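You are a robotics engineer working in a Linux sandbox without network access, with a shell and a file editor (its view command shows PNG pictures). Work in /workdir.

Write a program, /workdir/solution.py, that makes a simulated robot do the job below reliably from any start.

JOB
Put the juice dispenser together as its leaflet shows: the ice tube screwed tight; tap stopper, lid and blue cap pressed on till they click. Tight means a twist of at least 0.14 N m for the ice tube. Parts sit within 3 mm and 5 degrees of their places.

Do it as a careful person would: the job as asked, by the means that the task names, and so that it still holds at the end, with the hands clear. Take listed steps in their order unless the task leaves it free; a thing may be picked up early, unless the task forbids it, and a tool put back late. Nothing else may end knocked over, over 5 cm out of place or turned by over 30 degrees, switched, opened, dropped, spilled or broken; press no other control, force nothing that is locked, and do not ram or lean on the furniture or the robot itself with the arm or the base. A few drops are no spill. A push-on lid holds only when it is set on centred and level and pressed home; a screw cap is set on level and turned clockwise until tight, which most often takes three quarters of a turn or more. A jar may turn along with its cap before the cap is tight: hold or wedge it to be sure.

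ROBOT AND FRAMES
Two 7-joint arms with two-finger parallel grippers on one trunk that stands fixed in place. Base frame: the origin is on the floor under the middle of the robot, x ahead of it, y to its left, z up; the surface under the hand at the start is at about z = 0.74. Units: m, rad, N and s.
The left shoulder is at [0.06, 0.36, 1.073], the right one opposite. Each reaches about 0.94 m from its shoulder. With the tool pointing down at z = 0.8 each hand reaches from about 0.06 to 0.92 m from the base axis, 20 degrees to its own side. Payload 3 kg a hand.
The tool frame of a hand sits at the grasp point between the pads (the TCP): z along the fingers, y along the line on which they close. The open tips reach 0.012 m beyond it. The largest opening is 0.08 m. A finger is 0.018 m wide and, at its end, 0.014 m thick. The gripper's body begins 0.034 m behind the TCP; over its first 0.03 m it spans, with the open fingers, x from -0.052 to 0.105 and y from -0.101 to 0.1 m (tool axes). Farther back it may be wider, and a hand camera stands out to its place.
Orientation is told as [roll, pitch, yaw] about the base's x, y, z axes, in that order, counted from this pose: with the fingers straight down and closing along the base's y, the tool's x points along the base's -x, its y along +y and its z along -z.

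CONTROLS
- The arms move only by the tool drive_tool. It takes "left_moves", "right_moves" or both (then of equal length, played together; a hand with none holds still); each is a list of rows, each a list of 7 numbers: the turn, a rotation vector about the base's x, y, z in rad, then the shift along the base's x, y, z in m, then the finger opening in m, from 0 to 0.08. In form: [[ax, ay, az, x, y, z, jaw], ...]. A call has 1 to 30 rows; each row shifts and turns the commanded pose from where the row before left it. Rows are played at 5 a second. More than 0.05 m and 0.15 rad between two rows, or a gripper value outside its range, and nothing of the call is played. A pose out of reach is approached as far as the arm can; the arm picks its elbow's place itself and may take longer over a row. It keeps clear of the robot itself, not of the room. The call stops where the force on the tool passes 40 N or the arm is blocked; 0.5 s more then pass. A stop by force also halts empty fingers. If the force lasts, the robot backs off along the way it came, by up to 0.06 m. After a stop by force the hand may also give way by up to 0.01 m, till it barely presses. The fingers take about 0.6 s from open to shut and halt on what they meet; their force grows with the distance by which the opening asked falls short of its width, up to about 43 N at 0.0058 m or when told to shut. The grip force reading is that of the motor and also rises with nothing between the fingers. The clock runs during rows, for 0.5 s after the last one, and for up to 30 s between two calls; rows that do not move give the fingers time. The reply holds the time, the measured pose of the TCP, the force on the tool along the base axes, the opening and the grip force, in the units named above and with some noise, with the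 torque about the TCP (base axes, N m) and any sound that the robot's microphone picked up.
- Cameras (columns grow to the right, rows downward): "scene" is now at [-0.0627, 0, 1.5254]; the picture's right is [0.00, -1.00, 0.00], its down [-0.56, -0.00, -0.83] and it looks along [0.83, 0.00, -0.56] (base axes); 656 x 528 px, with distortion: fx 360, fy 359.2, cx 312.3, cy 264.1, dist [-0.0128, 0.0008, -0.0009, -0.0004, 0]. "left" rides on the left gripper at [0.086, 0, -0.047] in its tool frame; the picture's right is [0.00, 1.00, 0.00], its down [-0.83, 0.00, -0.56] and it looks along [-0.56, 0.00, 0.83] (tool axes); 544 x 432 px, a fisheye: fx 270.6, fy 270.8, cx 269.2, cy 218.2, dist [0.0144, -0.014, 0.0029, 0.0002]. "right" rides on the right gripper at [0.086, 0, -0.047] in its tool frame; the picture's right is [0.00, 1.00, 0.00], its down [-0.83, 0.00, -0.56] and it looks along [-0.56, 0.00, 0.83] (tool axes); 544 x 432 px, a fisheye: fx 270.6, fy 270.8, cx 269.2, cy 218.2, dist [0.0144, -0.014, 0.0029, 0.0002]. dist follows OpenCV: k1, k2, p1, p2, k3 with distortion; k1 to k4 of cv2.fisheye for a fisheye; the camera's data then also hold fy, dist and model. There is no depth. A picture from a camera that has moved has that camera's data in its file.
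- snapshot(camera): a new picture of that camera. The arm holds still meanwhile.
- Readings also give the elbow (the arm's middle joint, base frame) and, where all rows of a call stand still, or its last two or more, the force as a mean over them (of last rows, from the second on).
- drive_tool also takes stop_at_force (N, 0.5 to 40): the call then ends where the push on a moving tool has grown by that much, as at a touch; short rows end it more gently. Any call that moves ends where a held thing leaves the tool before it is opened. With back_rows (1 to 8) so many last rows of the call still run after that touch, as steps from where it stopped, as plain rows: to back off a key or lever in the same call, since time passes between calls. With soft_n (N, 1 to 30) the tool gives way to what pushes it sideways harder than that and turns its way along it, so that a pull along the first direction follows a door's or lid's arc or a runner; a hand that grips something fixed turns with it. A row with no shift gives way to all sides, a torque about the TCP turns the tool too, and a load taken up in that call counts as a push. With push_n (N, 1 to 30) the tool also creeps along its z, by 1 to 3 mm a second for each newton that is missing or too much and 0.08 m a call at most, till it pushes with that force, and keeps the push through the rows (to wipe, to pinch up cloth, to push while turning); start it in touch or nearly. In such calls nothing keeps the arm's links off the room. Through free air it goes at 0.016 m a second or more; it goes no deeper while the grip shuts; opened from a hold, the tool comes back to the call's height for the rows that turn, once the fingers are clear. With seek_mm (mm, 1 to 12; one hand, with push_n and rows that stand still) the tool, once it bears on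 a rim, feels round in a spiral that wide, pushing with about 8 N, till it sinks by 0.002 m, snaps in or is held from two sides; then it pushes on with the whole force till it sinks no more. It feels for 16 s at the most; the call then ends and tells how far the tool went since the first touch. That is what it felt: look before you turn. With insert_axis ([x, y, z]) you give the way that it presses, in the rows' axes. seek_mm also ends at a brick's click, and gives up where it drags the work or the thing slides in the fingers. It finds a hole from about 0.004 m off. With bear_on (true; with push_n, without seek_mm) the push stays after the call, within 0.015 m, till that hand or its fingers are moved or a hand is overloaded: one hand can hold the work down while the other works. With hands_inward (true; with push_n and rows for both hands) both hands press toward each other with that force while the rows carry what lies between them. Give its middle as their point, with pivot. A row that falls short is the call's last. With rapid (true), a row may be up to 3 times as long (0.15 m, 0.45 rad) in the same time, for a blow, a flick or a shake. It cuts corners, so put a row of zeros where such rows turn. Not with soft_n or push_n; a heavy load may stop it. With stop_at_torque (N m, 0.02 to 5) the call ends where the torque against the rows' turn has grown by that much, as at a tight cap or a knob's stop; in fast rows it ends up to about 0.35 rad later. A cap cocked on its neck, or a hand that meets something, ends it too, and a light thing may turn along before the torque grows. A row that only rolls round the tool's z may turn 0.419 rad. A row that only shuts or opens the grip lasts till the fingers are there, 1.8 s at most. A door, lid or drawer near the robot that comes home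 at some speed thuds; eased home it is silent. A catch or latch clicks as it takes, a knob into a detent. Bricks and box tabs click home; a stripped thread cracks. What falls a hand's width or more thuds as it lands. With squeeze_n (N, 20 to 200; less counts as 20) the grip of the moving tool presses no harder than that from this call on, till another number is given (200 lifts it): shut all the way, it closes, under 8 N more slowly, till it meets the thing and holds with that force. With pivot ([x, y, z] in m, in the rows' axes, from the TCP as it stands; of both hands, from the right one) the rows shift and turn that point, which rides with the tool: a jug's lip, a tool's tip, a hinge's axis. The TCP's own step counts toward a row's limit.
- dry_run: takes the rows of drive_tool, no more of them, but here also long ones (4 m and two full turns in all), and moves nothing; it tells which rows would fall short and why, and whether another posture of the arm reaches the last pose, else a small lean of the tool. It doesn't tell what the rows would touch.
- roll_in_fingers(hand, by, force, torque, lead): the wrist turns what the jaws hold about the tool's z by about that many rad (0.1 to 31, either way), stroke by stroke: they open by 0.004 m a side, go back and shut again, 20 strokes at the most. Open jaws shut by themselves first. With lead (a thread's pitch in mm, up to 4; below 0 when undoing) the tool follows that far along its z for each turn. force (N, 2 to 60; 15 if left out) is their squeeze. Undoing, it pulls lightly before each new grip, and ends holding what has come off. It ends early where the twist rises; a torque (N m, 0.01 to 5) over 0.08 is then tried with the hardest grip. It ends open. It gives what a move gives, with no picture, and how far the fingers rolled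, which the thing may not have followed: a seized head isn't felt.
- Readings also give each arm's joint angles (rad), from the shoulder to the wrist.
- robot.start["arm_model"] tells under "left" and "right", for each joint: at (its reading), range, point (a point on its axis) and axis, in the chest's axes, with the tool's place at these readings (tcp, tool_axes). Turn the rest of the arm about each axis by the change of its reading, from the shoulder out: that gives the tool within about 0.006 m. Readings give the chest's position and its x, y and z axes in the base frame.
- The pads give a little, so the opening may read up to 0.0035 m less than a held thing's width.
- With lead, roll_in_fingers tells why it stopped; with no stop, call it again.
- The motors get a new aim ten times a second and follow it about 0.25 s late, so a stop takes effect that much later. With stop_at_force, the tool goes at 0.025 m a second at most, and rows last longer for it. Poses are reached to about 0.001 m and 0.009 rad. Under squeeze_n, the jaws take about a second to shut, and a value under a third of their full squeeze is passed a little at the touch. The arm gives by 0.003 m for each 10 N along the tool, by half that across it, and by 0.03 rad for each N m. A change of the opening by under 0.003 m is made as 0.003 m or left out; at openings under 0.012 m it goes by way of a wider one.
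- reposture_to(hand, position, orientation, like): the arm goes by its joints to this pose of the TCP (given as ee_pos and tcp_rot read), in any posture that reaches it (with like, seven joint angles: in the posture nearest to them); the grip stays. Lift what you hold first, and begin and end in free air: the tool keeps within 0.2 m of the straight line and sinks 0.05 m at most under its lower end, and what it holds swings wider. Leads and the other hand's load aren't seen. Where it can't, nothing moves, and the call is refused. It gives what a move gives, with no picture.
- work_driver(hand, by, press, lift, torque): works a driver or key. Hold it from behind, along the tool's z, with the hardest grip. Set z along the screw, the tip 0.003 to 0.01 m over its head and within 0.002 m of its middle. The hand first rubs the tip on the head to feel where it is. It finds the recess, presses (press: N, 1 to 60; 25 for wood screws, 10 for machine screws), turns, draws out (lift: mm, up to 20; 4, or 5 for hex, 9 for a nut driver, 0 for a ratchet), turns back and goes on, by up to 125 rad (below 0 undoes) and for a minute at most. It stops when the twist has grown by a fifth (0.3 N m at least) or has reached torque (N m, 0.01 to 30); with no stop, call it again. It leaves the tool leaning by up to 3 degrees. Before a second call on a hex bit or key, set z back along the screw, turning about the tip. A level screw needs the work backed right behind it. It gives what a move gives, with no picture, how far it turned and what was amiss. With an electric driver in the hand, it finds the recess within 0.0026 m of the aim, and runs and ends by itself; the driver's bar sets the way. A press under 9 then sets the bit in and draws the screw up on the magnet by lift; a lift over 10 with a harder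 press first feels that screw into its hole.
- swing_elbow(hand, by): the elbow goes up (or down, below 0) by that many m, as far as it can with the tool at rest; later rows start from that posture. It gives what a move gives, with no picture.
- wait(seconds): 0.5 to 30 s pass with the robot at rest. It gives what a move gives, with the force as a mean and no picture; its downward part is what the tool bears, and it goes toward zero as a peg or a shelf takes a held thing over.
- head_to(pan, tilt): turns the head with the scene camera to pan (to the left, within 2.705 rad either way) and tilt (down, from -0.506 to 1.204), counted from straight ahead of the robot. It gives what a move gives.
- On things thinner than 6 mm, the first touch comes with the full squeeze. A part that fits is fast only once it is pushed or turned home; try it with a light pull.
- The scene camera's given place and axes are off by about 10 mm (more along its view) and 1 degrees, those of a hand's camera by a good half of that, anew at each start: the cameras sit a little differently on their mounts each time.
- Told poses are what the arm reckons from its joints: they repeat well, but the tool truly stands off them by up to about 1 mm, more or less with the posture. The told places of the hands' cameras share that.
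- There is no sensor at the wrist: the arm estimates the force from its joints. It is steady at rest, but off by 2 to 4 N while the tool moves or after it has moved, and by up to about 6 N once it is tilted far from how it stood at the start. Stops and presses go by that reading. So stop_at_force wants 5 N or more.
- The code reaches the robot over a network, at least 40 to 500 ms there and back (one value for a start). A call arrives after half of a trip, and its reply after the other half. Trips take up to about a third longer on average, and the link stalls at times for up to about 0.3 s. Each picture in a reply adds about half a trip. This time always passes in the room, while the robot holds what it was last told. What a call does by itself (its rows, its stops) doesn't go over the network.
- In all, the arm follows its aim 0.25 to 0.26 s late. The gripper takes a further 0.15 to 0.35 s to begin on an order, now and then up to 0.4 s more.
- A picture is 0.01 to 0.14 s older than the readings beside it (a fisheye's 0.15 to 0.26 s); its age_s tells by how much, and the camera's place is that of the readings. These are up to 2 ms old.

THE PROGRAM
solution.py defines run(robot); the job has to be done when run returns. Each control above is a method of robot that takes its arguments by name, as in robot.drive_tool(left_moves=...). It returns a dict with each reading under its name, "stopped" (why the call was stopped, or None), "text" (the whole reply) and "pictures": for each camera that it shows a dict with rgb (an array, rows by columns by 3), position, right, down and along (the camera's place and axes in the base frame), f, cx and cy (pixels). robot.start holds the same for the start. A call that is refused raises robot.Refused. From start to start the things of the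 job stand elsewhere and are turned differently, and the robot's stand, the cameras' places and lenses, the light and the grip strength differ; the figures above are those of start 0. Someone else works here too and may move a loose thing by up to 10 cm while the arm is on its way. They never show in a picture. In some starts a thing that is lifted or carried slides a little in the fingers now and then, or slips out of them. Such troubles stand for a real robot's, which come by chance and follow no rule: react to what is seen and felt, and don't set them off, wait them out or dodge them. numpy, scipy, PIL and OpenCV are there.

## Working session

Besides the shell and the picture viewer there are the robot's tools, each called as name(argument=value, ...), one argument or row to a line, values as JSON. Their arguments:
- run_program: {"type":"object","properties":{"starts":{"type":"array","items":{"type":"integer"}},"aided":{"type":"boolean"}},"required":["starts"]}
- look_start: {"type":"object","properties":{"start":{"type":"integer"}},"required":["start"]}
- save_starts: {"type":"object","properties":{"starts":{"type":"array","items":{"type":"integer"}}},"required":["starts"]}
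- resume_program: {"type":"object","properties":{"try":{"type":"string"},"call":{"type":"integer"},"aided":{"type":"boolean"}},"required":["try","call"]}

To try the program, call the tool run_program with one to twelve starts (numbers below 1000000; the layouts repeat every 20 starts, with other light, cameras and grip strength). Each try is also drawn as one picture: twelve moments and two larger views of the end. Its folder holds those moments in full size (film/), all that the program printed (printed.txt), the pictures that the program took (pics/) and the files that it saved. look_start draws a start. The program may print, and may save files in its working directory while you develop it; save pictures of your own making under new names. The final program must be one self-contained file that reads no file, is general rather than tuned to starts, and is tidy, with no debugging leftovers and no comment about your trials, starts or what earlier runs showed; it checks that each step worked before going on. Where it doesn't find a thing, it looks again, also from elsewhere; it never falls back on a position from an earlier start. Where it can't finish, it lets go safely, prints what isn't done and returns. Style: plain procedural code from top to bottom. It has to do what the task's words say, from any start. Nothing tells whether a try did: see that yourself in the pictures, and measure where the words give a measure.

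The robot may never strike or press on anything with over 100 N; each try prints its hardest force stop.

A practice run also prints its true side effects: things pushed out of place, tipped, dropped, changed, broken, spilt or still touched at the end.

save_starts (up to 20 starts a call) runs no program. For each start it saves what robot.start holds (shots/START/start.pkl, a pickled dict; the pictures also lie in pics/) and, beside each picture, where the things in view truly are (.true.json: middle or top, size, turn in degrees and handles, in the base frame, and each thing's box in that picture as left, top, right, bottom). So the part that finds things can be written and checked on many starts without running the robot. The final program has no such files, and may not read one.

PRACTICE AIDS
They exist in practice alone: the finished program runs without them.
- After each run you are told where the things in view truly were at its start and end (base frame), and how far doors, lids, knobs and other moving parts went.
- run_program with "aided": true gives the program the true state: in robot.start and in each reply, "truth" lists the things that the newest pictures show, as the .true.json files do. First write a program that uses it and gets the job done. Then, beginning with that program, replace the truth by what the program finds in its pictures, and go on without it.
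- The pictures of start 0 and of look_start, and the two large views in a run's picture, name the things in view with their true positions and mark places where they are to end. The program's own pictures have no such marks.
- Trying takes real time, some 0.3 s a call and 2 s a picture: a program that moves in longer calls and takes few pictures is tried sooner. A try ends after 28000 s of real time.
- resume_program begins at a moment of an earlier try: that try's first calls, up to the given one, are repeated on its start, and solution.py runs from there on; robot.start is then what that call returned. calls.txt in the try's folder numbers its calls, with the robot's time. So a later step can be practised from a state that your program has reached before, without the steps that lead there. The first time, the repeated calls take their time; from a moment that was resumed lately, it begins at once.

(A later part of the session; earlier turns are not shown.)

```bash
cd /workdir && cat src/30_motion.py
```

```text
# ---------------------------------------------------------------- moving

def shoulder(hand):
    return np.array([0.06, 0.36 * SIDE[hand], 1.073])


def overreach(hand, position, axes):
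    """By how much the wrist would lie beyond its comfortable reach (negative within it)."""
    wrist = position - 0.207 * axes[:, 2] - shoulder(hand)
    return np.hypot(np.linalg.norm(wrist[:2]) - 0.088, wrist[2]) - 0.70


def within_reach(hand, position, axes):
    inward = unit((shoulder(hand) - position) * [1, 1, 0])
    while overreach(hand, position, axes) > 0 and (shoulder(hand) - position) @ inward > 0.3:
        position = position + 5 * MM * inward
    return position


def easy_heading(hand, position):
    """The heading at which the wrist is in the middle of its range."""
    return bearing(position - shoulder(hand)) - SIDE[hand] * 45 * DEG


def heading_of(hand, position, axes):
    """How far the tool is turned about the vertical, apart from its lean."""
    turn = axes @ FINGERS_DOWN
    return wrapped(np.arctan2(turn[1, 0] - turn[0, 1], turn[0, 0] + turn[1, 1]), easy_heading(hand, position))


def arm_balls(hand, position, axes, opening):
    """Centres and radii (mm) of balls that together fill a hand and, about, its forearm with the broad wrist."""
    half = opening / MM / 2
    balls = [(0, side * (half + out), z, radius) for side in (1, -1)
             for out, z, radius in ((6, 4, 9), (9, -12, 11), (20, -28, 12))]
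    balls += [(x, y, -62, 28) for x in (-24, 20) for y in (-72, -36, 0, 36, 72)]
    balls += [(83, -15, -51, 10), (83, 15, -51, 10), (80, 0, -70, 25), (0, 0, -120, 55), (0, 0, -200, 65)]
    wrist = position - 0.207 * axes[:, 2]
    wrist = wrist + 0.088 * unit((shoulder(hand) - wrist) * [1, 1, 0])
    along = unit(shoulder(hand) + 0.28 * UP - wrist)
    forearm = [wrist + back * along + side * unit(np.cross(along, UP))
               for back, side in ((0, -0.06), (0, 0.06), (0.08, -0.05), (0.08, 0.05), (0.18, 0))]
    return (np.vstack([position + np.array(balls)[:, :3] * MM @ axes.T, forearm]),
            np.append(np.array(balls)[:, 3], [55] * len(forearm)))


def room_of(name):
    """Cylinders (x, bottom z, top z, radius) that hold a thing."""
    return ([(x, bottom, top, max(low, high)) for x, bottom, low, top, high in cones_of(name)]
            + [(x, 0, top, radius) for x, top, radius in SHAPES[name].get("bulk", [])])


def rims_of(name):
    """Points all round the outside of a thing, in its own frame."""
    return np.vstack([(x, 0, z) + radius * toward(np.arange(12) * np.pi / 6) for x, bottom, top, radius in room_of(name)
                      for z in np.linspace(bottom, top, 2 + int((top - bottom) / 40))]) * MM


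def clearance(hand, position, axes, opening, apart_from=()):
    """The least gap between the known things and the hand with what it holds.

    The room behind the trays, where the leaflet leans, and the wall's side of the table count as taken.
    """
    centres, radii = arm_balls(hand, position, axes, opening)
    if hand in held and held[hand]["name"] not in apart_from:
        name = held[hand]["name"]
        pose, apart_from = combined((position, axes), held[hand]["pose"]), (*apart_from, name)
        rims = pose[0] + rims_of(name) @ pose[1].T
        centres, radii = np.vstack([centres, rims]), np.append(radii, np.ones(len(rims)))
    gaps = [100.0]
    for name, pose in known.items():
        if name not in apart_from:
            x, y, z = ((centres - pose[0]) @ pose[1] / MM).T
            if SHAPES[name] is TRAY:
                to_rim = abs(np.maximum(abs(x) - 142, abs(y) - 122)) - 3
                gaps += list(np.hypot(to_rim.clip(0), (z - 14).clip(0)) - radii)
                gaps += list(0.85 * (175 - x + 0.6 * z) - radii)
            if name == "tank tray":
                gaps += list((pose[0][1] + TO_WALL - centres[:, 1]) / MM - radii)
            for middle, bottom, top, radius in room_of(name):
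                beyond = np.maximum(z - top, bottom - z).clip(0)
                gaps += list(np.hypot((np.hypot(x - middle, y) - radius).clip(0), beyond) - radii)
    return min(gaps) * MM


def floor_under(hand, points):
    """The height of the table, or of a tray's floor, under some points."""
    on_trays = [(abs((points - known[tray][0]) @ known[tray][1])[..., :2] < (0.145, 0.125)).all(-1)
                for tray in OWN_TRAY.values()]
    return table[hand] + 4 * MM * np.any(on_trays, axis=0)


def over_floor(hand, position, axes, opening):
    """How high the lowest corner of the fingertips or of the gripper's body is over the floor under it."""
    half = opening / MM / 2
    corners = [(x, side * y, z) for side in (1, -1) for x, y, z in (
        (-9, half + 12, 12), (9, half + 12, 12), (-52, 100, -34), (52, 100, -34), (105, 25, -34), (105, 25, -90))]
    corners = position + np.array(corners) * MM @ axes.T
    return (corners[:, 2] - floor_under(hand, corners)).min()


def awkwardness(hand, name, pose, opening):
    """How ill a pose of the tool at a part suits the arm and the room around; over 10 it is hardly possible."""
    reach, floor = overreach(hand, *pose) / MM, over_floor(hand, *pose, opening) / MM
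    room = clearance(hand, *pose, opening, (name, name + "'s peg")) / MM
    swing = heading_of(hand, *pose) - easy_heading(hand, pose[0])
    return (3 * max(reach, 0) + max(-370 - reach, 0) / 30 + max(8 - room, 0) / 2 + 3 * max(2 - room, 0)
            + 5 * max(-floor, 0) + swing ** 2 / 2 + 3 * np.arccos(-pose[1][2, 2].clip(-1, 1)) ** 2)


def noted(reply):
    """Takes in a reply, and gives the reason of a stop, if any."""
    readings.update(reply)
    heard.extend(line for line in reply["text"].split("\n") if line.startswith("heard"))
    for hand, grip in held.items():
        known[grip["name"]] = combined(tool(hand), grip["pose"])
    return reply["stopped"]


def drive(robot, hand, steps, **options):
    """Plays steps (turn and shift) with the opening kept; gives the reason of a stop, if any."""
    parked.discard(hand)
    for first in range(0, len(steps), 30):
        rows = [[*map(float, step), float(jaw[hand])] for step in steps[first:first + 30]]
        stopped = noted(robot.drive_tool(**{hand + "_moves": rows}, **options))
        if stopped:
            return stopped
    return None


def set_jaw(robot, hand, opening, **options):
    jaw[hand] = opening
    drive(robot, hand, [np.zeros(6)], **options)


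def path_between(hand, start, end, pace):
    """Poses along a straight line, turning the way round that the wrist can."""
    swing = heading_of(hand, *end) - heading_of(hand, *start)
    lean = turn_between(start[1], turned(-swing * UP) @ end[1])
    count = int(max(np.linalg.norm(end[0] - start[0]) / pace, (abs(swing) + np.linalg.norm(lean)) / 0.13)) + 1
    return [(start[0] + share * (end[0] - start[0]), turned(share * swing * UP) @ turned(share * lean) @ start[1])
            for share in np.linspace(0, 1, count + 1)]


def steps_along(path):
    return [[*turn_between(a[1], b[1]), *(b[0] - a[0])] for a, b in zip(path, path[1:])]


def can_follow(robot, hand, poses):
    """Whether the arm, as it stands, reaches all these poses one after the other."""
    rows = []
    for start, end in zip([tool(hand), *poses], poses):
        path = path_between(hand, start, end, 0.03)
        rows += steps_along([path[0], path[len(path) // 2], path[-1]])
    try:
        text = robot.dry_run(**{hand + "_moves": [[*map(float, row), 0.05] for row in rows]})["text"]
    except robot.Refused as refusal:
        text = str(refusal)
    trace("dry", None, None, text=text[:200])
    return "every row is in reach" in text


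def is_at(hand, position, axes, tolerance):
    """Whether the tool is within tolerance (mm and degrees alike) of a pose."""
    here = tool(hand)
    return max(np.linalg.norm(here[0] - position) / MM, np.linalg.norm(turn_between(here[1], axes)) / DEG) < tolerance


def move(robot, hand, position, axes):
    """Goes in a straight line, gently where that leads close to a thing, and makes up once for what is left."""
    for tolerance in (2, 5):
        path = path_between(hand, tool(hand), (position, axes), 0.03 if hand in held else 0.045)
        gaps = [clearance(hand, *pose, jaw[hand]) for pose in path]
        care = dict(stop_at_force=15) if min(gaps) < min(4 * MM, gaps[0] - MM) else {}
        stopped = drive(robot, hand, steps_along(path), **care)
        if stopped:
            raise RuntimeError(f"the {hand} hand was stopped: {stopped}")
        if is_at(hand, position, axes, tolerance):
            return
    raise RuntimeError(f"the {hand} hand fell short of its aim")


def feel(robot, hand, position, axes, pace, force):
    """Goes slowly in a straight line and tells whether it was stopped by a touch."""
    touched = drive(robot, hand, steps_along(path_between(hand, tool(hand), (position, axes), pace)),
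                    stop_at_force=force)
    if not touched and not is_at(hand, position, axes, 5):
        raise RuntimeError(f"the {hand} hand fell short of its aim")
    return bool(touched)


def raised(hand, pose, height):
    """The pose taken up to at least a height, and inward as far as the arm needs for that."""
    position, axes = pose
    if position[2] > height - 3 * MM:
        return pose
    return within_reach(hand, np.array([*position[:2], height]), axes), axes


def rise(robot, hand, by):
    move(robot, hand, *raised(hand, tool(hand), tool(hand)[0][2] + by))


def route(hand, start, goal, lowest=0.0):
    """The corners of a way that rises till it is clear, goes across and comes down."""
    for height in np.arange(max(lowest, min(start[0][2], goal[0][2], 1.2)), 1.25, 0.015):
        corners = [raised(hand, pose, height) for pose in (start, goal)]
        if all(clearance(hand, *pose, jaw[hand]) > 12 * MM for pose in path_between(hand, *corners, 0.02)):
            break
    return [*corners, goal]


def travel(robot, hand, position, axes, lowest=0.0):
    for corner in route(hand, tool(hand), (position, axes), lowest):
        if not is_at(hand, *corner, 2):
            move(robot, hand, *corner)


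def is_twisted(hand):
    """Whether the arm has wound itself up about its shoulder or its forearm."""
    return any(np.abs(readings[hand + "_joint angles"])[[0, 2, 4]] > (1.9, 1.9, 1.4))


def succeeds(robot, step, *arguments):
    """Does a step, and tells whether it worked."""
    try:
        step(robot, *arguments)
    except (RuntimeError, robot.Refused) as trouble:
        print("Trouble:", trouble)
        return False
    return True


def swing_arm(robot, hand, position, orientation, posture):
    """Takes the tool to a pose by the arm's joints, which end as near to a posture as they can."""
    parked.discard(hand)
    stopped = noted(robot.reposture_to(hand=hand, position=[*map(float, position)],
                                       orientation=[*map(float, orientation)], like=posture))
    if stopped:
        raise RuntimeError(f"the {hand} hand was stopped: {stopped}")


def park(robot, hand):
    """Takes a hand up and out of the way, and unwinds its arm to the posture that it had at the start."""
    if hand in parked:
        return
    tray = known.get(OWN_TRAY[hand])
    outward = max(tray[0][1] * SIDE[hand] + 0.08, 0.38) if tray else 0.42
    position = np.array([0.4, outward * SIDE[hand], 1.1])
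    unwound = position, np.zeros(3), robot.start[hand + "_joint angles"]
    is_high = tool(hand)[0][2] > 1.15 and is_twisted(hand)
    if is_high or not succeeds(robot, travel, hand, position, pointing(0), 0 if tray else 1.06):
        succeeds(robot, move, hand, *raised(hand, tool(hand), 1.12))
        swing_arm(robot, hand, *unwound)
    elif is_twisted(hand):
        succeeds(robot, swing_arm, hand, *unwound)
    parked.add(hand)


def view_from(robot, hand, target, heading, tilt, distance, lowest):
    """Takes a picture of a target from about that distance, with the hand turned (degrees) as given."""
    axes = pointing(heading * DEG, tilt * DEG)
    position = target - axes @ (CAMERA_AT + distance * CAMERA_ALONG)
    leftmost = known["tank tray"][0][1] + TO_WALL - 0.15
    position = within_reach(hand, np.array([position[0], min(position[1], leftmost), max(position[2], lowest)]), axes)
    while clearance(hand, position, axes, jaw[hand]) < 20 * MM and position[2] < 1.24:
        position = within_reach(hand, position + 10 * MM * UP, axes)
    park(robot, OTHER[hand])
    travel(robot, hand, position, axes, lowest)
    return look(robot, hand)
```

```bash
cd /workdir && cat src/40_find.py
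```

```text
# ---------------------------------------------------------------- finding things

def rest_height(camera, name):
    return table[camera] + SHAPES[name]["rest"] * MM


def seat_of(name):
    """The pose that a part has in its place."""
    x, z = PARTS[name]["seat"]
    return combined(known[PARTS[name]["on"]], (np.array([x, 0, z]) * MM, np.eye(3)))


def is_there(views, name, pose):
    """Whether the pictures show the thing in that pose, in outline and colour. Only the grid's top has holes."""
    share, length = support(views, name, pose)
    contrast = 1
    if name in ("grid", "stopper", "lid", "cap"):
        axis = pose[1][:, 2]
        under_mark = pose[0] + SHAPES[name]["mark"][0] * MM * (axis * (1 + axis[2]) / 2 - UP)
        contrast = max(likeness(view, name, under_mark, 1)[1].max() for view in views)
    trace("is_there", name, pose, share=share, length=length, contrast=contrast)
    return share > 0.5 and (contrast > 0.2) != (name == "grid" and lean_of(pose) > 90 * DEG)


def found(views, name, around, half):
    """Searches pictures for an upright thing within half (mm) of a place; gives the best score and pose."""
    results = []
    for score, position in candidates(views, name, around, half, 3):
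        if not results or score > 0.7 * results[0][0]:
            pose = best_facing(views, name, position) if name in FACING else (position, np.eye(3))
            pose = fitted(views, name, pose, (5, 5, 1, 0, 0, 6 * (name in FACING)))
            results.append((score, support(views, name, pose)[0], pose))
    score, share, pose = max(results, key=lambda result: result[0] * result[1])
    trace("found", name, pose, score=score, share=share)
    return score * share, pose


def rough_place(view, name, around):
    """Where a round thing seems to be to a camera that is not yet calibrated."""
    spots = [spot for lift in (-12, 0, 12) for spot in candidates([view], name, around + lift * MM * UP, 130, 1)]
    position = max(spots, key=lambda spot: spot[0])[1]
    ray = unit(position + SHAPES[name]["mark"][0] * MM * UP - eye_of(view)[0])
    frame = position, Rotation.align_vectors([ray], [UP])[0].as_matrix()
    return fitted([view], name, (position, np.eye(3)), (5, 5, 30, 0, 0, 0), frame)[0]


def calibrate(views, anchor, around, names):
    """Works out how a hand's camera sits on its mount, from pictures of the same things taken from all sides."""
    hand = views[0]["camera"]
    mount[hand] = np.zeros(6)
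    around = np.array([*around[:2], rest_height(hand, anchor)])
    places = [rough_place(view, anchor, around) for view in views]

    def misfit(guess):
        errors = [(place + view["axes"] @ guess[3:] - guess[:3]) / (2 * MM) for view, place in zip(views, places)]
        return np.concatenate([*errors, guess[3:] / (20 * MM), [(guess[2] - around[2]) / MM]])

    rough = least_squares(misfit, [*np.median(places, 0), 0, 0, 0], loss="soft_l1", x_scale=MM)
    mount[hand][:3] = rough.x[3:]
    poses = {}
    for name in names:
        score, pose = found(views, name, np.array([*rough.x[:2], rest_height(hand, name)]), 10 if poses == {} else 260)
        if score > 0.3:
            known[name] = poses[name] = pose
    slacks = {name: np.array([5 * MM, 5 * MM, 0.2 * MM, 0, 0, 5 * DEG * (name in FACING)]) for name in poses}
    for _ in range(2):
        poses = refined(views, poses, slacks, poses, np.repeat([10 * MM, DEG], 3))
        known.update(poses)
    if names[0] not in poses or any(support([view], names[0], poses[names[0]])[0] < 0.65 for view in views):
        return False
    table[hand] += np.mean([pose[0][2] - rest_height(hand, name) for name, pose in poses.items()])
    trace("mount " + hand, None, None, shift=mount[hand][:3] / MM, turn=mount[hand][3:] / DEG, rough=rough.fun[:-4].std() * 2, table=table[hand] / MM)
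    return True


def middle_of_trays():
    return (known["tank tray"][0] + known["parts tray"][0]) / 2


def survey_trays(robot):
    """Finds both trays with the head's camera, with the arms out of its sight."""
    for hand in SIDE:
        park(robot, hand)
    for pan, tilt in ((0, 0.6), (0.3, 0.75), (-0.3, 0.75), (0.5, 0.6), (0, 0.9)):
        noted(robot.head_to(pan=pan, tilt=tilt))
        trays = find_trays(look(robot, "scene"))
        if len(trays) == 2:
            known["tank tray"], known["parts tray"] = trays
            return
    raise RuntimeError("the two trays are nowhere to be seen")


def survey_left(robot, swing):
    """Calibrates the left camera on the stand, and finds the tank and the tube."""
    middle, tray = middle_of_trays(), known["tank tray"][0]
    views = [view_from(robot, "left", middle + 0.09 * UP, heading + swing, tilt, distance, 0.96)
             for heading, tilt, distance in ((0, 20, 0.22), (45, 0, 0.25), (-45, -20, 0.25), (-100, 0, 0.22))]
    if not calibrate(views, "column", middle, ["stand"]):
        raise RuntimeError("the left camera's pictures of the stand do not agree")
    views = [view_from(robot, "left", tray + 0.11 * UP, heading + swing, tilt, 0.25, 0.98)
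             for heading, tilt in ((-30, 0), (20, -15))]
    known["tank tray"] = fitted(views, "tank tray", known["tank tray"], (35, 35, 0, 0, 0, 5))
    for name in ("tank", "tube"):
        known[name] = found(views, name, np.array([*tray[:2], rest_height("left", name)]), 220)[1]
    for name in ("tank", "tube"):
        if not is_there(views, name, known[name]):
            search(robot, "left", name)


def survey_right(robot, swing):
    """Calibrates the right camera on the small parts, and finds these."""
    tray, names = known["parts tray"][0], ["lid", "cup", "grid", "stopper", "cap"]
    views = [view_from(robot, "right", tray + 0.02 * UP, heading + swing, *rest) for heading, *rest
             in ((-45, 0, 0.25, 0.9), (0, 25, 0.22, 0.85), (45, -20, 0.25, 0.9), (100, 0, 0.2, 0.9))]
    if not calibrate(views, "lid", tray, names):
        raise RuntimeError("the right camera's pictures of the lid do not agree")
    known["parts tray"] = fitted(views, "parts tray", known["parts tray"], (35, 35, 0, 0, 0, 5))
    for name in names:
        if name not in known or not is_there(views, name, known[name]):
            search(robot, "right", name)
    known["grid's peg"], known["stopper's peg"] = known["grid"], known["stopper"]


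def note_place(name, pose):
    """Keeps a thing's new place at the height that it had; all that is built together with it has moved along."""
    built, old = ["stand", *placed], known[name]
    pose = np.array([*pose[0][:2], old[0][2]]), pose[1]
    for other in built if name in built else [name]:
        known[other] = combined(pose, relative(old, known[other]))


def refitted(view, name, near, far, frame):
    """A thing's pose within the near slack of what is known, or within the far one where that fits clearly better."""
    kept, moved = (fitted([view], name, known[name], slack, frame) for slack in (near, far))
    return moved if support([view], name, moved)[0] > support([view], name, kept)[0] + 0.1 else kept


def seen_again(view, name):
    """Measures a thing anew where it was, or else around there; tells whether it is in the picture."""
    turn, level = name in FACING, (known[name][0], np.eye(3))
    pose = refitted(view, name, (0.7, 0.7, 0.5, 0, 0, 0.5 * turn), (6, 6, 1, 0, 0, 4 * turn), level)
    if not is_there([view], name, pose):
        if lean_of(pose) > 5 * DEG:
            return False
        pose = found([view], name, known[name][0], 130)[1]
        if not is_there([view], name, pose) or support([view], name, pose)[0] < 0.62:
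            return False
    note_place(name, pose)
    return True


def poses_through(name, point):
    """Poses of a part in all attitudes, with its axis through a point."""
    attitudes = [turned(heading * DEG * UP) @ turned([0, lean * DEG, 0]) for lean in range(0, 181, 30)
                 for heading in range(0, 360, 30 if lean % 180 else 6 if name in FACING else 360)]
    return [(point - along * MM * axes[:, 2], axes) for axes in attitudes
            for along in (SHAPES[name]["mark"][0], SHAPES[name]["mark"][0] / 2, 0)]


def middle_of(name, pose):
    return pose[0] + pose[1] @ [0, 0, rims_of(name)[:, 2].max() / 2]


def is_taken(point, name):
    """Whether a point lies inside a known thing other than the named one."""
    return any(hidden_by(other, known[other], point[None], point + MM * UP)[0] for other in known if other != name)


def can_rest(name, pose, floor):
    """Whether a pose is neither sunk into the table or into another thing, nor high in the air."""
    lowest = pose[0][2] + (rims_of(name) @ pose[1][2]).min()
    return -8 * MM < lowest - floor < 35 * MM and not is_taken(middle_of(name, pose), name)


def evidence(views, name, pose, tolerance=1.0):
    """By how much the edges that are seen on a thing's outline outweigh those that are missing."""
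    share, length = support(views, name, pose, tolerance)
    return (share - 0.4) * np.sqrt(length)


def likely_marks(views, name, spot, half):
    """Up to six separate points, at various heights, where a loose part's marking circle may be."""
    floor, mark = table[views[0]["camera"]], SHAPES[name]["mark"][0]
    spots = [each for level in sorted({10 - mark, 22 - mark, 2, 14, 28})
             for each in candidates(views, name, np.array([*spot[:2], floor + level * MM]), half, 5)]
    points = []
    for _, position in sorted(spots, key=lambda each: -each[0]):
        point = position + mark * MM * UP
        if not is_taken(point - 4 * MM * UP, name) and all(np.linalg.norm(point - other) > 11 * MM for other in points):
            points.append(point)
    return points[:6]


def resting_pose(views, name, spot, half):
    """The likeliest pose of a loose part within half (mm) of a spot, however it lies; None if it is not seen."""
    floor, turn = table[views[0]["camera"]], 6 * (name in FACING)
    starts = lying_tubes(views, np.array([*spot[:2], floor + 24 * MM]), (half + 105) * MM) if name == "tube" else []
    for point in likely_marks(views, name, spot, half):
        poses = [pose for pose in poses_through(name, point) if can_rest(name, pose, floor)]
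        poses.sort(key=lambda pose: -evidence(views, name, pose, 3))
        for low, high, count in ((0, 15, 1), (15, 165, 4), (165, 181, 1)):
            starts += [pose for pose in poses if low <= lean_of(pose) / DEG < high][:count]
    seat = fitted(views, name, seat_of(name), (4, 4, 4, 5, 5, turn))
    results = [(evidence(views, name, seat), seat)]
    for start in starts:
        level = fitted(views, name, start, (7, 7, 8, 0, 0, turn))
        leaning = fitted(views, name, start, (10, 10, 10, 20, 20, turn), (middle_of(name, start), start[1]))
        leaning = fitted(views, name, leaning, (3, 3, 3, 6, 6, turn))
        results += [(evidence(views, name, pose) * (1.1 if abs(pose[1][2, 2]) > 0.9999 else 1), pose)
                    for pose in (level, leaning) if can_rest(name, pose, floor)]
    for _, pose in sorted(results, key=lambda result: -result[0]):
        if support(views, name, pose)[0] > 0.6 and is_there(views, name, pose):
            return pose
    return None


def looked_over(robot, hand, target, swing, distance, lowest):
    """Two pictures of a target from above, taken from two sides."""
    return [view_from(robot, hand, target, (heading + swing) * SIDE[hand], tilt, distance, lowest)
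            for heading, tilt in ((10, -15), (-60, -5))]


def search(robot, hand, name):
    """Looks for a thing around where it was, then over the rest of the table; a loose one is then seen from close."""
    tray, built = known[OWN_TRAY[hand]][0], name in ("stand", *placed)
    last = known[name][0] if name in known else tray
    height = (last[2] if built else table[hand]) + SHAPES[name]["mark"][0] * MM / 2
    for spot, swing in ((last, 0), (last, 45), (middle_of_trays(), 0), (tray, 0), (tray, -45)):
        spot = np.array([*spot[:2], height])
        views = looked_over(robot, hand, spot, swing, 0.26, 1.05 if "tank" in placed else 0.98)
        if built:
            pose = found(views, name, np.array([*spot[:2], last[2]]), 200)[1]
            if is_there(views, name, pose) and support(views, name, pose)[0] > 0.6:
                return note_place(name, pose)
        elif pose := resting_pose(views, name, spot, 220):
            known[name] = pose
            views = looked_over(robot, hand, middle_of(name, pose), swing, 0.24 if name in TALL else 0.16, 0)
            if pose := resting_pose(views, name, middle_of(name, pose), 60 if name in TALL else 20):
                trace("resting", name, pose, share=support(views, name, pose)[0], lean=lean_of(pose) / DEG)
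                return known.update({name: pose})
            known.pop(name)
    raise RuntimeError(f"the {name} is nowhere to be seen")


def measure_grip(view):
    """Measures how the part lies in the fingers, where it may have slid."""
    hand = view["camera"]
    name = held[hand]["name"]
    pose = refitted(view, name, (0.5, 1, 0.5, 0.3, 1, 0.3), (8, 1, 10, 1, 10, 1), view["tool"])
    if name in FACING:
        known[name] = pose
        pose = fitted([view], name, pose, (0.3, 0.3, 0.3, 0, 0, 7))
    trace("grip", name, pose, share=support([view], name, pose)[0], shift=(relative(view["tool"], pose)[0] - held[hand]["pose"][0]) / MM, turn=turn_between(held[hand]["pose"][1], relative(view["tool"], pose)[1]) / DEG)
    known[name], held[hand]["pose"] = pose, relative(view["tool"], pose)
```

```bash
cd /workdir && cat src/50_job.py
```

```text
# ---------------------------------------------------------------- the steps of the job

def swing_stand(robot, middle, goal, turn):
    """Lifts the gripped stand a little, shifts its middle to the goal, turns it there and sets it down."""
    hand = "left"
    start, stand = tool(hand), known["stand"]
    lifted = [(start[0] + share * 12 * MM * UP, start[1]) for share in (0, 0.33, 0.67, 1, 1)]
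    shifted = [(lifted[-1][0] + share * (goal - middle), start[1]) for share in np.linspace(0, 1, 9)]
    swung = [nudged(shifted[-1], np.array([0, 0, 0, 0, 0, angle]), (goal, np.eye(3)))
             for angle in np.linspace(0, turn, 2 + int(abs(turn) / 0.09))]
    lowered = [(swung[-1][0] - share * 10 * MM * UP, swung[-1][1]) for share in (0.33, 0.67, 1)]
    drive(robot, hand, steps_along(lifted + shifted + swung + lowered))
    position, axes = combined(tool(hand), relative(start, stand))
    note_place("stand", (position, turned(bearing(axes[:, 0]) * UP)))


def turn_stand(robot):
    """Sets the stand between the trays with its tap side toward the robot, where both hands can work at it."""
    hand, wanted = "left", -160 * DEG
    for _ in range(6):
        position, axes = known["stand"]
        facing, middle, gap = bearing(axes[:, 0]), position + 35 * MM * axes[:, 0], middle_of_trays()
        goal = np.array([np.clip(middle[0], gap[0] - 0.055, max(0.62, gap[0] - 0.055)), gap[1], middle[2]])
        turn = wrapped(wanted - facing)
        if abs(turn + 5 * DEG) < 20 * DEG and np.linalg.norm(goal - middle) < 0.05:
            return
        easy = easy_heading(hand, middle)
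        heading = min(facing + np.pi * np.arange(-3, 4), key=lambda angle: abs(angle + turn / 2 - easy))
        fork = np.array([67, 0, 130]) * MM, pointing(heading - facing)
        planned = combined(known["stand"], fork)
        park(robot, "right")
        jaw[hand] = 0.05
        travel(robot, hand, planned[0] + 0.09 * UP, planned[1])
        if not seen_again(look(robot, hand), "stand"):
            search(robot, hand, "stand")
        grasp = combined(known["stand"], fork)
        if not is_at(hand, grasp[0] + 0.09 * UP, grasp[1], 6):
            continue
        move(robot, hand, grasp[0] + 0.03 * UP, grasp[1])
        if not feel(robot, hand, *grasp, 5 * MM, 8):
            set_jaw(robot, hand, 0, squeeze_n=200)
        if abs(readings[hand + "_opening"] - 29 * MM) < 3 * MM:
            swing_stand(robot, middle, goal, turn)
        set_jaw(robot, hand, 0.05)
        rise(robot, hand, 0.06)
        if not seen_again(view_from(robot, hand, known["stand"][0] + 0.08 * UP, 0, 0, 0.25, 0.95), "stand"):
            search(robot, hand, "stand")
    raise RuntimeError("the stand could not be turned")


def grasp_at(name, pose, heading, tilt, tips):
    """The tool's pose that grips a part; the tank is taken by its wall, the others across their middle."""
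    height = (tips + 12 * np.cos(tilt) + 9 * np.sin(tilt)) * MM
    if name == "tank":
        return combined(pose, (np.array([0, -59.7 * MM, height]), pointing(np.pi) @ turned([3 * DEG, 0, 0])))
    lean = Rotation.align_vectors([pose[1][:, 2]], [UP])[0].as_matrix()
    return pose[0] + height * pose[1][:, 2], lean @ pointing(heading, tilt)


def working_heading(name):
    """The heading of the hand as it sets a part in: from the tap's side, as straight as there is room for."""
    part, seat = PARTS[name], seat_of(name)
    if not part["peek"][0]:
        return bearing(seat[0] - shoulder(part["hand"])) * (part["hand"] == "right")

    def room(heading):
        pose = grasp_at(name, seat, heading, part["tilts"][0] * DEG, part["tips"][0])
        return min(clearance(part["hand"], *pose, part["opening"] * MM, (name, "stand", *placed)), 5 * MM)

    return max(bearing(-seat[1][:, 0]) + np.array([0, -10, 10, -20, 20]) * DEG, key=room)


def usual_grip(robot, name):
    """The tool's pose in the part's frame from which it can be set in, clear of other things and within reach.

    Gives None where the part lies too badly for that.
    """
    part, seat = PARTS[name], seat_of(name)
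    hand, opening = part["hand"], part["opening"] * MM
    over_seat = seat[0] + (part["lead_in"] + 12) * MM * UP, seat[1]
    outward, at_seat = bearing(known[name][0] - shoulder(hand)), working_heading(name)
    fallen = bool(lean_of(known[name]) > 5 * DEG)

    def stations(choice):
        position, axes = grasp_at(name, known[name], *choice)
        return (position + 0.07 * UP, axes), (position, axes), grasp_at(name, over_seat, at_seat, *choice[1:])

    def room(choice):
        grasp = stations(choice)[1]
        floor = over_floor(hand, *grasp, opening) / MM
        return min(clearance(hand, *grasp, opening, (name, name + "'s peg")) / MM, 8 + 3 * floor)

    def cost(choice):
        heading, tilt, tips = choice
        reach, gap = [overreach(hand, *pose) / MM for pose in stations(choice)], room(choice)
        cramped = max(-370 - min(reach), 0) / 30
        return (3 * max(*reach, 0) + cramped - min(gap, 8) - 3 * min(gap, 2)
                + abs(heading - outward / 2) + 3 * tilt + 10 * max(tilt - 0.9, 0) + tips)

    swings = range(-135, 225, 3) if fallen else range(-100, 131, 10)
    choices = sorted(((outward + swing * DEG, tilt * DEG, tips) for swing in swings
                      for tilt in part["tilts"] + part.get("if_fallen", []) * fallen for tips in part["tips"]), key=cost)
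    if (fallen or name == "tank") and (room(choices[0]) < 0 or stations(choices[0])[1][1][2, 2] > -0.5):
        return None
    for choice in choices[:8] + choices[:1]:
        above, grasp, setting = stations(choice)
        if can_follow(robot, hand, [*route(hand, tool(hand), above), grasp, *route(hand, grasp, setting)]):
            break
    trace("grasp", None, None, how=np.array(choice) / [DEG, DEG, 1], room=room(choice), reach=overreach(hand, *grasp) / MM)
    return relative(known[name], grasp)


def poses_at_home(name, grip, opening):
    """The tool's poses that stand a part on its place on the tray, as (awkwardness, pose), the best first."""
    turns = range(-40, 41, 10) if name in FACING else range(0, 360, 15)
    poses = [combined((home[name][0], turned(turn * DEG * UP) @ home[name][1]), grip) for turn in turns]
    rated = [(awkwardness(PARTS[name]["hand"], name, pose, opening), pose) for pose in poses]
    return sorted(rated, key=lambda each: each[0])


def spare_grip(robot, name):
    """The left tool's pose, in the part's frame, that best takes a part which has fallen over."""
    hand, (radius, height, width, least, most) = "left", SPARE_GRIPS[name]
    opening = (width + 16) * MM
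    level = bearing(np.cross(known[name][1][:, 2], UP) @ known[name][1])
    choices = []
    for around in level + np.arange(0, 360, 15) * DEG:
        for lean in np.outer(np.arange(least, most + 1, 5), (DEG, -DEG)).flat:
            for heading in (around - np.pi / 2, around + np.pi / 2)[:2 if radius else 1]:
                grip = (radius * toward(around) + height * UP) * MM, pointing(heading, lean)
                position, axes = combined(known[name], grip)
                if axes[2, 2] < -0.6:
                    short = np.clip((MM - over_floor(hand, position, axes, opening)) / -axes[2, 2], 0, 12 * MM)
                    pose = position - short * axes[:, 2], axes
                    cost = awkwardness(hand, name, pose, opening) + 0.3 * short / MM + 8 * abs(axes[2, 1]) * (not radius)
                    choices.append((cost, relative(known[name], pose)))
    choices = sorted(choices, key=lambda choice: choice[0])[:60]
    if name in TALL:
        choices.sort(key=lambda choice: choice[0] + poses_at_home(name, choice[1], opening)[0][0])
    for cost, grip in choices[:10]:
        position, axes = combined(known[name], grip)
        before = position - 0.07 * axes[:, 2], axes
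        trace("spare", hand, None, cost=cost, at=position / MM, z=axes[:, 2] * 10, floor=over_floor(hand, position, axes, opening) / MM, room=clearance(hand, position, axes, opening, (name, name + "'s peg")) / MM)
        way = [*route(hand, tool(hand), before), (position, axes), raised(hand, (position, axes), 1.0)]
        if cost < 40 and can_follow(robot, hand, way):
            return grip
    raise RuntimeError(f"the {name} lies where no hand can take it")


def holds(hand):
    return hand in held and abs(readings[hand + "_opening"] / MM - held[hand]["width"]) < 2


def close_on(robot, hand, name, grip, width, tries):
    """Feels its way over the last stretch to a part and grips it; the fingertips may touch down just before."""
    position, axes = combined(known[name], grip)
    if feel(robot, hand, position, axes, 5 * MM, 8):
        if not is_at(hand, position, axes, 3):
            raise RuntimeError(f"the hand touched something on its way to the {name}")
        move(robot, hand, tool(hand)[0] - 1.5 * MM * axes[:, 2], axes)
    pose = relative(tool(hand), known[name])
    set_jaw(robot, hand, 0, squeeze_n=PARTS[name]["squeeze"])
    trace("shut", None, None, opening=readings[hand + "_opening"] / MM)
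    if abs(readings[hand + "_opening"] / MM - width) > min(2.5, width / 2):
        raise RuntimeError(f"the fingers did not close on the {name}")
    held[hand] = dict(name=name, pose=pose, width=readings[hand + "_opening"] / MM, tries=tries)


def make_ready(robot, hand):
    park(robot, OTHER[hand])
    if is_twisted(hand):
        park(robot, hand)


def pick(robot, name):
    """Goes near a part, measures it from there and, unless it has moved, grips it and lifts it."""
    part = PARTS[name]
    if "tank" not in placed:
        turn_stand(robot)
    if name not in known:
        search(robot, part["hand"], name)
    make_ready(robot, part["hand"])
    if grip := usual_grip(robot, name):
        hand, width, opening, tries = part["hand"], part["width"], part["opening"], 2
        closing = grip[1][:, 1]
        way_out = UP if name == "tank" else unit(np.cross(closing, np.cross(known[name][1][2], closing)))
    else:
        hand, width, opening, tries = "left", SPARE_GRIPS[name][2], SPARE_GRIPS[name][2] + 16, 0
        make_ready(robot, hand)
        grip = spare_grip(robot, name)
        way_out = -grip[1][:, 2]

    def before(distance):
        return combined(known[name], (grip[0] + distance * way_out, grip[1]))

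    jaw[hand] = opening * MM
    travel(robot, hand, *before(0.07))
    if not seen_again(look(robot, hand), name):
        search(robot, part["hand"], name)
    elif is_at(hand, *before(0.07), 8):
        move(robot, hand, *before(0.035))
        close_on(robot, hand, name, grip, width, tries)
        rise(robot, hand, max(part["lead_in"] + 10, 35) * MM)


def pass_over(robot, name):
    """Turns a part over: the left hand, which holds its underside, gives it to the right one high over the table."""
    part = PARTS[name]
    park(robot, "right")
    park(robot, "left")
    swing_arm(robot, "left", OFFER_AT, OFFER_TURN, PASSING["left"])
    measure_grip(look(robot, "left"))
    across = bearing(held["left"]["pose"][1][1])
    grip = grasp_at(name, (np.zeros(3), np.eye(3)), across, part["tilts"][-1] * DEG, part["tips"][0])
    position, axes = combined(known[name], (grip[0] + 0.12 * UP, grip[1]))
    set_jaw(robot, "right", part["opening"] * MM)
    swing_arm(robot, "right", position, Rotation.from_matrix(axes @ FINGERS_DOWN).as_euler("xyz"), PASSING["right"])
    move(robot, "right", *combined(known[name], (grip[0] + 0.03 * UP, grip[1])))
    close_on(robot, "right", name, grip, part["width"], 2)
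    let_go(robot, "left")
    move(robot, "left", tool("left")[0] - 0.08 * known[name][1][:, 2], tool("left")[1])
    park(robot, "left")
    park(robot, "right")


def set_down(robot, name):
    """Stands the held part on its place on the tray, to take it anew from there."""
    hand = next(iter(held))
    make_ready(robot, hand)
    choices = poses_at_home(name, inverse(held[hand]["pose"]), (held[hand]["width"] + 16) * MM)
    for _, (position, axes) in choices[:8] + choices[:1]:
        if can_follow(robot, hand, [*route(hand, tool(hand), (position + 0.05 * UP, axes)), (position, axes)]):
            break
    goal = combined((position, axes), held[hand]["pose"])
    travel(robot, hand, position + 0.05 * UP, axes)
    measure_grip(look(robot, hand))
    position, axes = combined(goal, inverse(held[hand]["pose"]))
    move(robot, hand, position + 0.03 * UP, axes)
    feel(robot, hand, position - 4 * MM * UP, axes, 3 * MM, 6)
    trace("set down", name, known[name], proud=(known[name][0] - home[name][0]) / MM)
    let_go(robot, hand)
    known[name] = goal
    move(robot, hand, *raised(hand, (position - 0.05 * axes[:, 2], axes), position[2] + 0.04))
    rise(robot, hand, 0.03)


def tool_over_seat(name, heading, height):
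    """The tool's pose that holds the part upright, at height over its place."""
    offset, grip_axes = held[PARTS[name]["hand"]]["pose"]
    position, axes = seat_of(name)
    if name == "tank":
        tool_axes = axes @ grip_axes.T
    else:
        upward = grip_axes[:, 2]
        sideways = unit(np.array([0, 1, 0]) - upward[1] * upward)
        tool_axes = turned(heading * UP) @ np.array([np.cross(sideways, upward), sideways, upward])
    return position + height * UP - tool_axes @ offset, tool_axes


def measure_seat(view, name):
    """Measures what takes a part, and tells whether it is in sight. The clear tank is centred by the stand."""
    if name != "stopper":
        return seen_again(view, PARTS[name]["on"])
    if not seen_again(view, "stand"):
        return False
    tank = seat_of("tank")[0], known["tank"][1]
    known["tank"] = tank[0], fitted([view], "tank", tank, (0, 0, 1.5, 0, 0, 4))[1]
    return True


def line_up(robot, name):
    """Measures the held part and its place in one picture; tells whether the place is still about where it was."""
    hand, before = PARTS[name]["hand"], seat_of(name)[0]
    view = look(robot, hand)
    if not holds(hand):
        raise RuntimeError(f"the {name} slipped out of the fingers")
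    measure_grip(view)
    if not measure_seat(view, name):
        draw_back(robot, hand)
        search(robot, hand, "stand" if name == "stopper" else PARTS[name]["on"])
        return False
    return np.linalg.norm(seat_of(name)[0] - before) < 10 * MM


def hold_tank(robot):
    """Rests the left fingers on the back of the tank's rim, so that the push on the tap cannot tip it."""
    hand = "left"
    jaw[hand] = 0.0
    rim = np.array([-60.5, 0, 150]) * MM, pointing(np.pi / 2, 25 * DEG)
    position, axes = combined(known["tank"], rim)
    travel(robot, hand, position + 0.025 * UP, axes)
    if not feel(robot, hand, position - 6 * MM * UP, axes, 2 * MM, 6) or not is_at(hand, position, axes, 4):
        raise RuntimeError("the left fingers did not come to rest on the tank's rim")


def set_in(robot, name):
    """Carries the held part over its place, lines both up and lowers it till it rests."""
    part = PARTS[name]
    hand, (back, sideways, up) = part["hand"], np.array(part["peek"]) * MM
    for _ in range(3):
        heading = working_heading(name)
        position, axes = tool_over_seat(name, heading, up)
        ahead = heading_of(hand, position, axes)
        position = position - back * toward(ahead) + SIDE[hand] * sideways * toward(ahead + np.pi / 2)
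        travel(robot, hand, within_reach(hand, position, axes), axes)
        if line_up(robot, name):
            break
    else:
        raise RuntimeError(f"the {part['on']} does not stay where it was seen")
    if name == "stopper":
        hold_tank(robot)
    hover = (part["lead_in"] + 10) * MM
    position, axes = tool_over_seat(name, heading, hover)
    if back:
        move(robot, hand, position - 0.6 * back * toward(ahead), axes)
    else:
        move(robot, hand, *raised(hand, (position, axes), tool(hand)[0][2]))
    move(robot, hand, position, axes)
    if not line_up(robot, name):
        raise RuntimeError(f"the {part['on']} has moved")
    move(robot, hand, *tool_over_seat(name, heading, hover - 7 * MM))
    touched = feel(robot, hand, *tool_over_seat(name, heading, -6 * MM), 2 * MM, 6)
    trace("lowered", None, None, touched=touched, proud=(known[name][0] - seat_of(name)[0]) / MM, heard=str(heard))
    if not holds(hand) or not -3.5 < (known[name][0] - seat_of(name)[0])[2] / MM < part["play"] + 3:
        raise RuntimeError(f"the {name} did not go into its place")


def clicked():
    return any("snap" in sound or "click" in sound for sound in heard)


def press_home(robot, name):
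    """Presses the part straight down, harder each time, till it clicks."""
    hand = PARTS[name]["hand"]
    if name == "stopper":
        drive(robot, "left", [np.zeros(6)] * 8, push_n=15, insert_axis=[0, 0, -1], bear_on=True)
    for force in (27, 30):
        if not clicked():
            drive(robot, hand, [np.zeros(6)] * 20, push_n=force, insert_axis=[0, 0, -1])
    if not clicked():
        drive(robot, hand, [[0, 0, 0, 0, 0, -0.5 * MM]] * 28, stop_at_force=36 - max(readings[hand + "_wrist_force"][2], 0))
    trace("pressed", None, None, proud=(known[name][0] - seat_of(name)[0]) / MM, force=np.array(readings[hand + "_wrist_force"]), heard=str(heard))
    if not clicked():
        raise RuntimeError(f"the {name} did not click")


def screw_tight(robot):
    """Turns the tube down its two turns of thread, till the twist has risen; a tube that jams early is undone."""
    grip, rolled = held.pop("left"), 0.0
    for _ in range(2):
        reply = robot.roll_in_fingers(hand="left", by=20, force=20, torque=TIGHT, lead=2)
        stopped, rolled = noted(reply) or "", rolled + abs(reply["fingers rolled"])
        trace("rolled", None, None, rolled=rolled, stopped=stopped, heard=str(heard))
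        if "torque" in stopped and rolled > 8:
            return
        if stopped:
            noted(robot.roll_in_fingers(hand="left", by=-rolled - 2, force=40, lead=-2))
            break
    set_jaw(robot, "left", 0)
    held["left"] = grip
    raise RuntimeError("the tube did not screw down tight")


def draw_back(robot, hand):
    """Takes a hand up and away from its work; one that leans also goes back, from under what is over it."""
    position, axes = tool(hand)
    back = -0.06 * axes[:, 2] * [1, 1, 0]
    if np.linalg.norm(back) > 0.02:
        move(robot, hand, position + 0.025 * UP, axes)
        move(robot, hand, position + back + 0.03 * UP, axes)
    move(robot, hand, *raised(hand, (position + back, axes), min(position[2] + 0.08, 1.25)))


def let_go(robot, hand):
    held.pop(hand, None)
    set_jaw(robot, hand, min(max(readings[hand + "_opening"] + 16 * MM, 32 * MM), 0.08))


def in_place(robot, name):
    """Looks whether a part sits in its place."""
    view = look(robot, PARTS[name]["hand"])
    known[name] = seat_of(name)
    measure_seat(view, name)
    seat = seat_of(name)
    pose = fitted([view], name, seat, (4, 4, 3, 2, 2, 5 * (name in FACING)))
    trace("seat", None, None, off=(pose[0] - seat[0]) / MM, turn=turn_between(seat[1], pose[1]) / DEG)
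    known[name] = seat[0], turned(bearing(pose[1][:, 0]) * UP)
    return is_there([view], name, pose) and np.linalg.norm(pose[0] - seat[0]) < 4 * MM


def fit_part(robot, name):
    """Sets the held part in, fastens it and checks it."""
    hand = PARTS[name]["hand"]
    held[hand]["tries"] -= 1
    set_in(robot, name)
    if name in PRESSED:
        press_home(robot, name)
    if name == "tube":
        screw_tight(robot)
    let_go(robot, hand)
    if name in (*PRESSED, "tube"):
        known[name] = seat_of(name)
        placed.append(name)
    draw_back(robot, hand)
    if name not in placed:
        if not in_place(robot, name):
            raise RuntimeError(f"the {name} is not seen in its place")
        placed.append(name)


def recover(robot, name):
    """Gets both hands clear after trouble with a part, and finds the part anew unless it is still held."""
    hand = PARTS[name]["hand"]
    noted(robot.wait(seconds=1))
    for each in (hand, OTHER[hand]):
        if each not in parked:
            if not holds(each) and (each in held or jaw[each] == 0):
                let_go(robot, each)
            if not succeeds(robot, draw_back, each):
                park(robot, each)
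    make_ready(robot, hand)
    if not held and name not in placed:
        search(robot, hand, name)


def next_step(name):
    hand = PARTS[name]["hand"]
    if hand not in held:
        return pass_over if held else pick
    return fit_part if held[hand]["tries"] else set_down


def assemble(robot):
    survey_trays(robot)
    for survey in (survey_left, survey_right):
        if not any(succeeds(robot, survey, swing) for swing in (0, 15, -15)):
            return
    home.update({name: known[name] for name in PARTS})
    for name in PARTS:
        trace("=====", name, None)
        heard.clear()
        for _ in range(20):
            if name not in placed and not succeeds(robot, next_step(name), name):
                succeeds(robot, recover, name)
        if name not in placed:
            return set_down(robot, name) if held else None


def run(robot):
    readings.update(robot.start)
    for camera in ("scene", *SIDE):
        mount[camera], table[camera] = np.zeros(6), 0.74
    jaw.update(left=0.08, right=0.08)
    succeeds(robot, assemble)
    for hand in SIDE:
        succeeds(robot, park, hand)
    missing = [name for name in PARTS if name not in placed]
    print("Not done: " + ", ".join(missing) + "." if missing else "The dispenser is put together.")
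```

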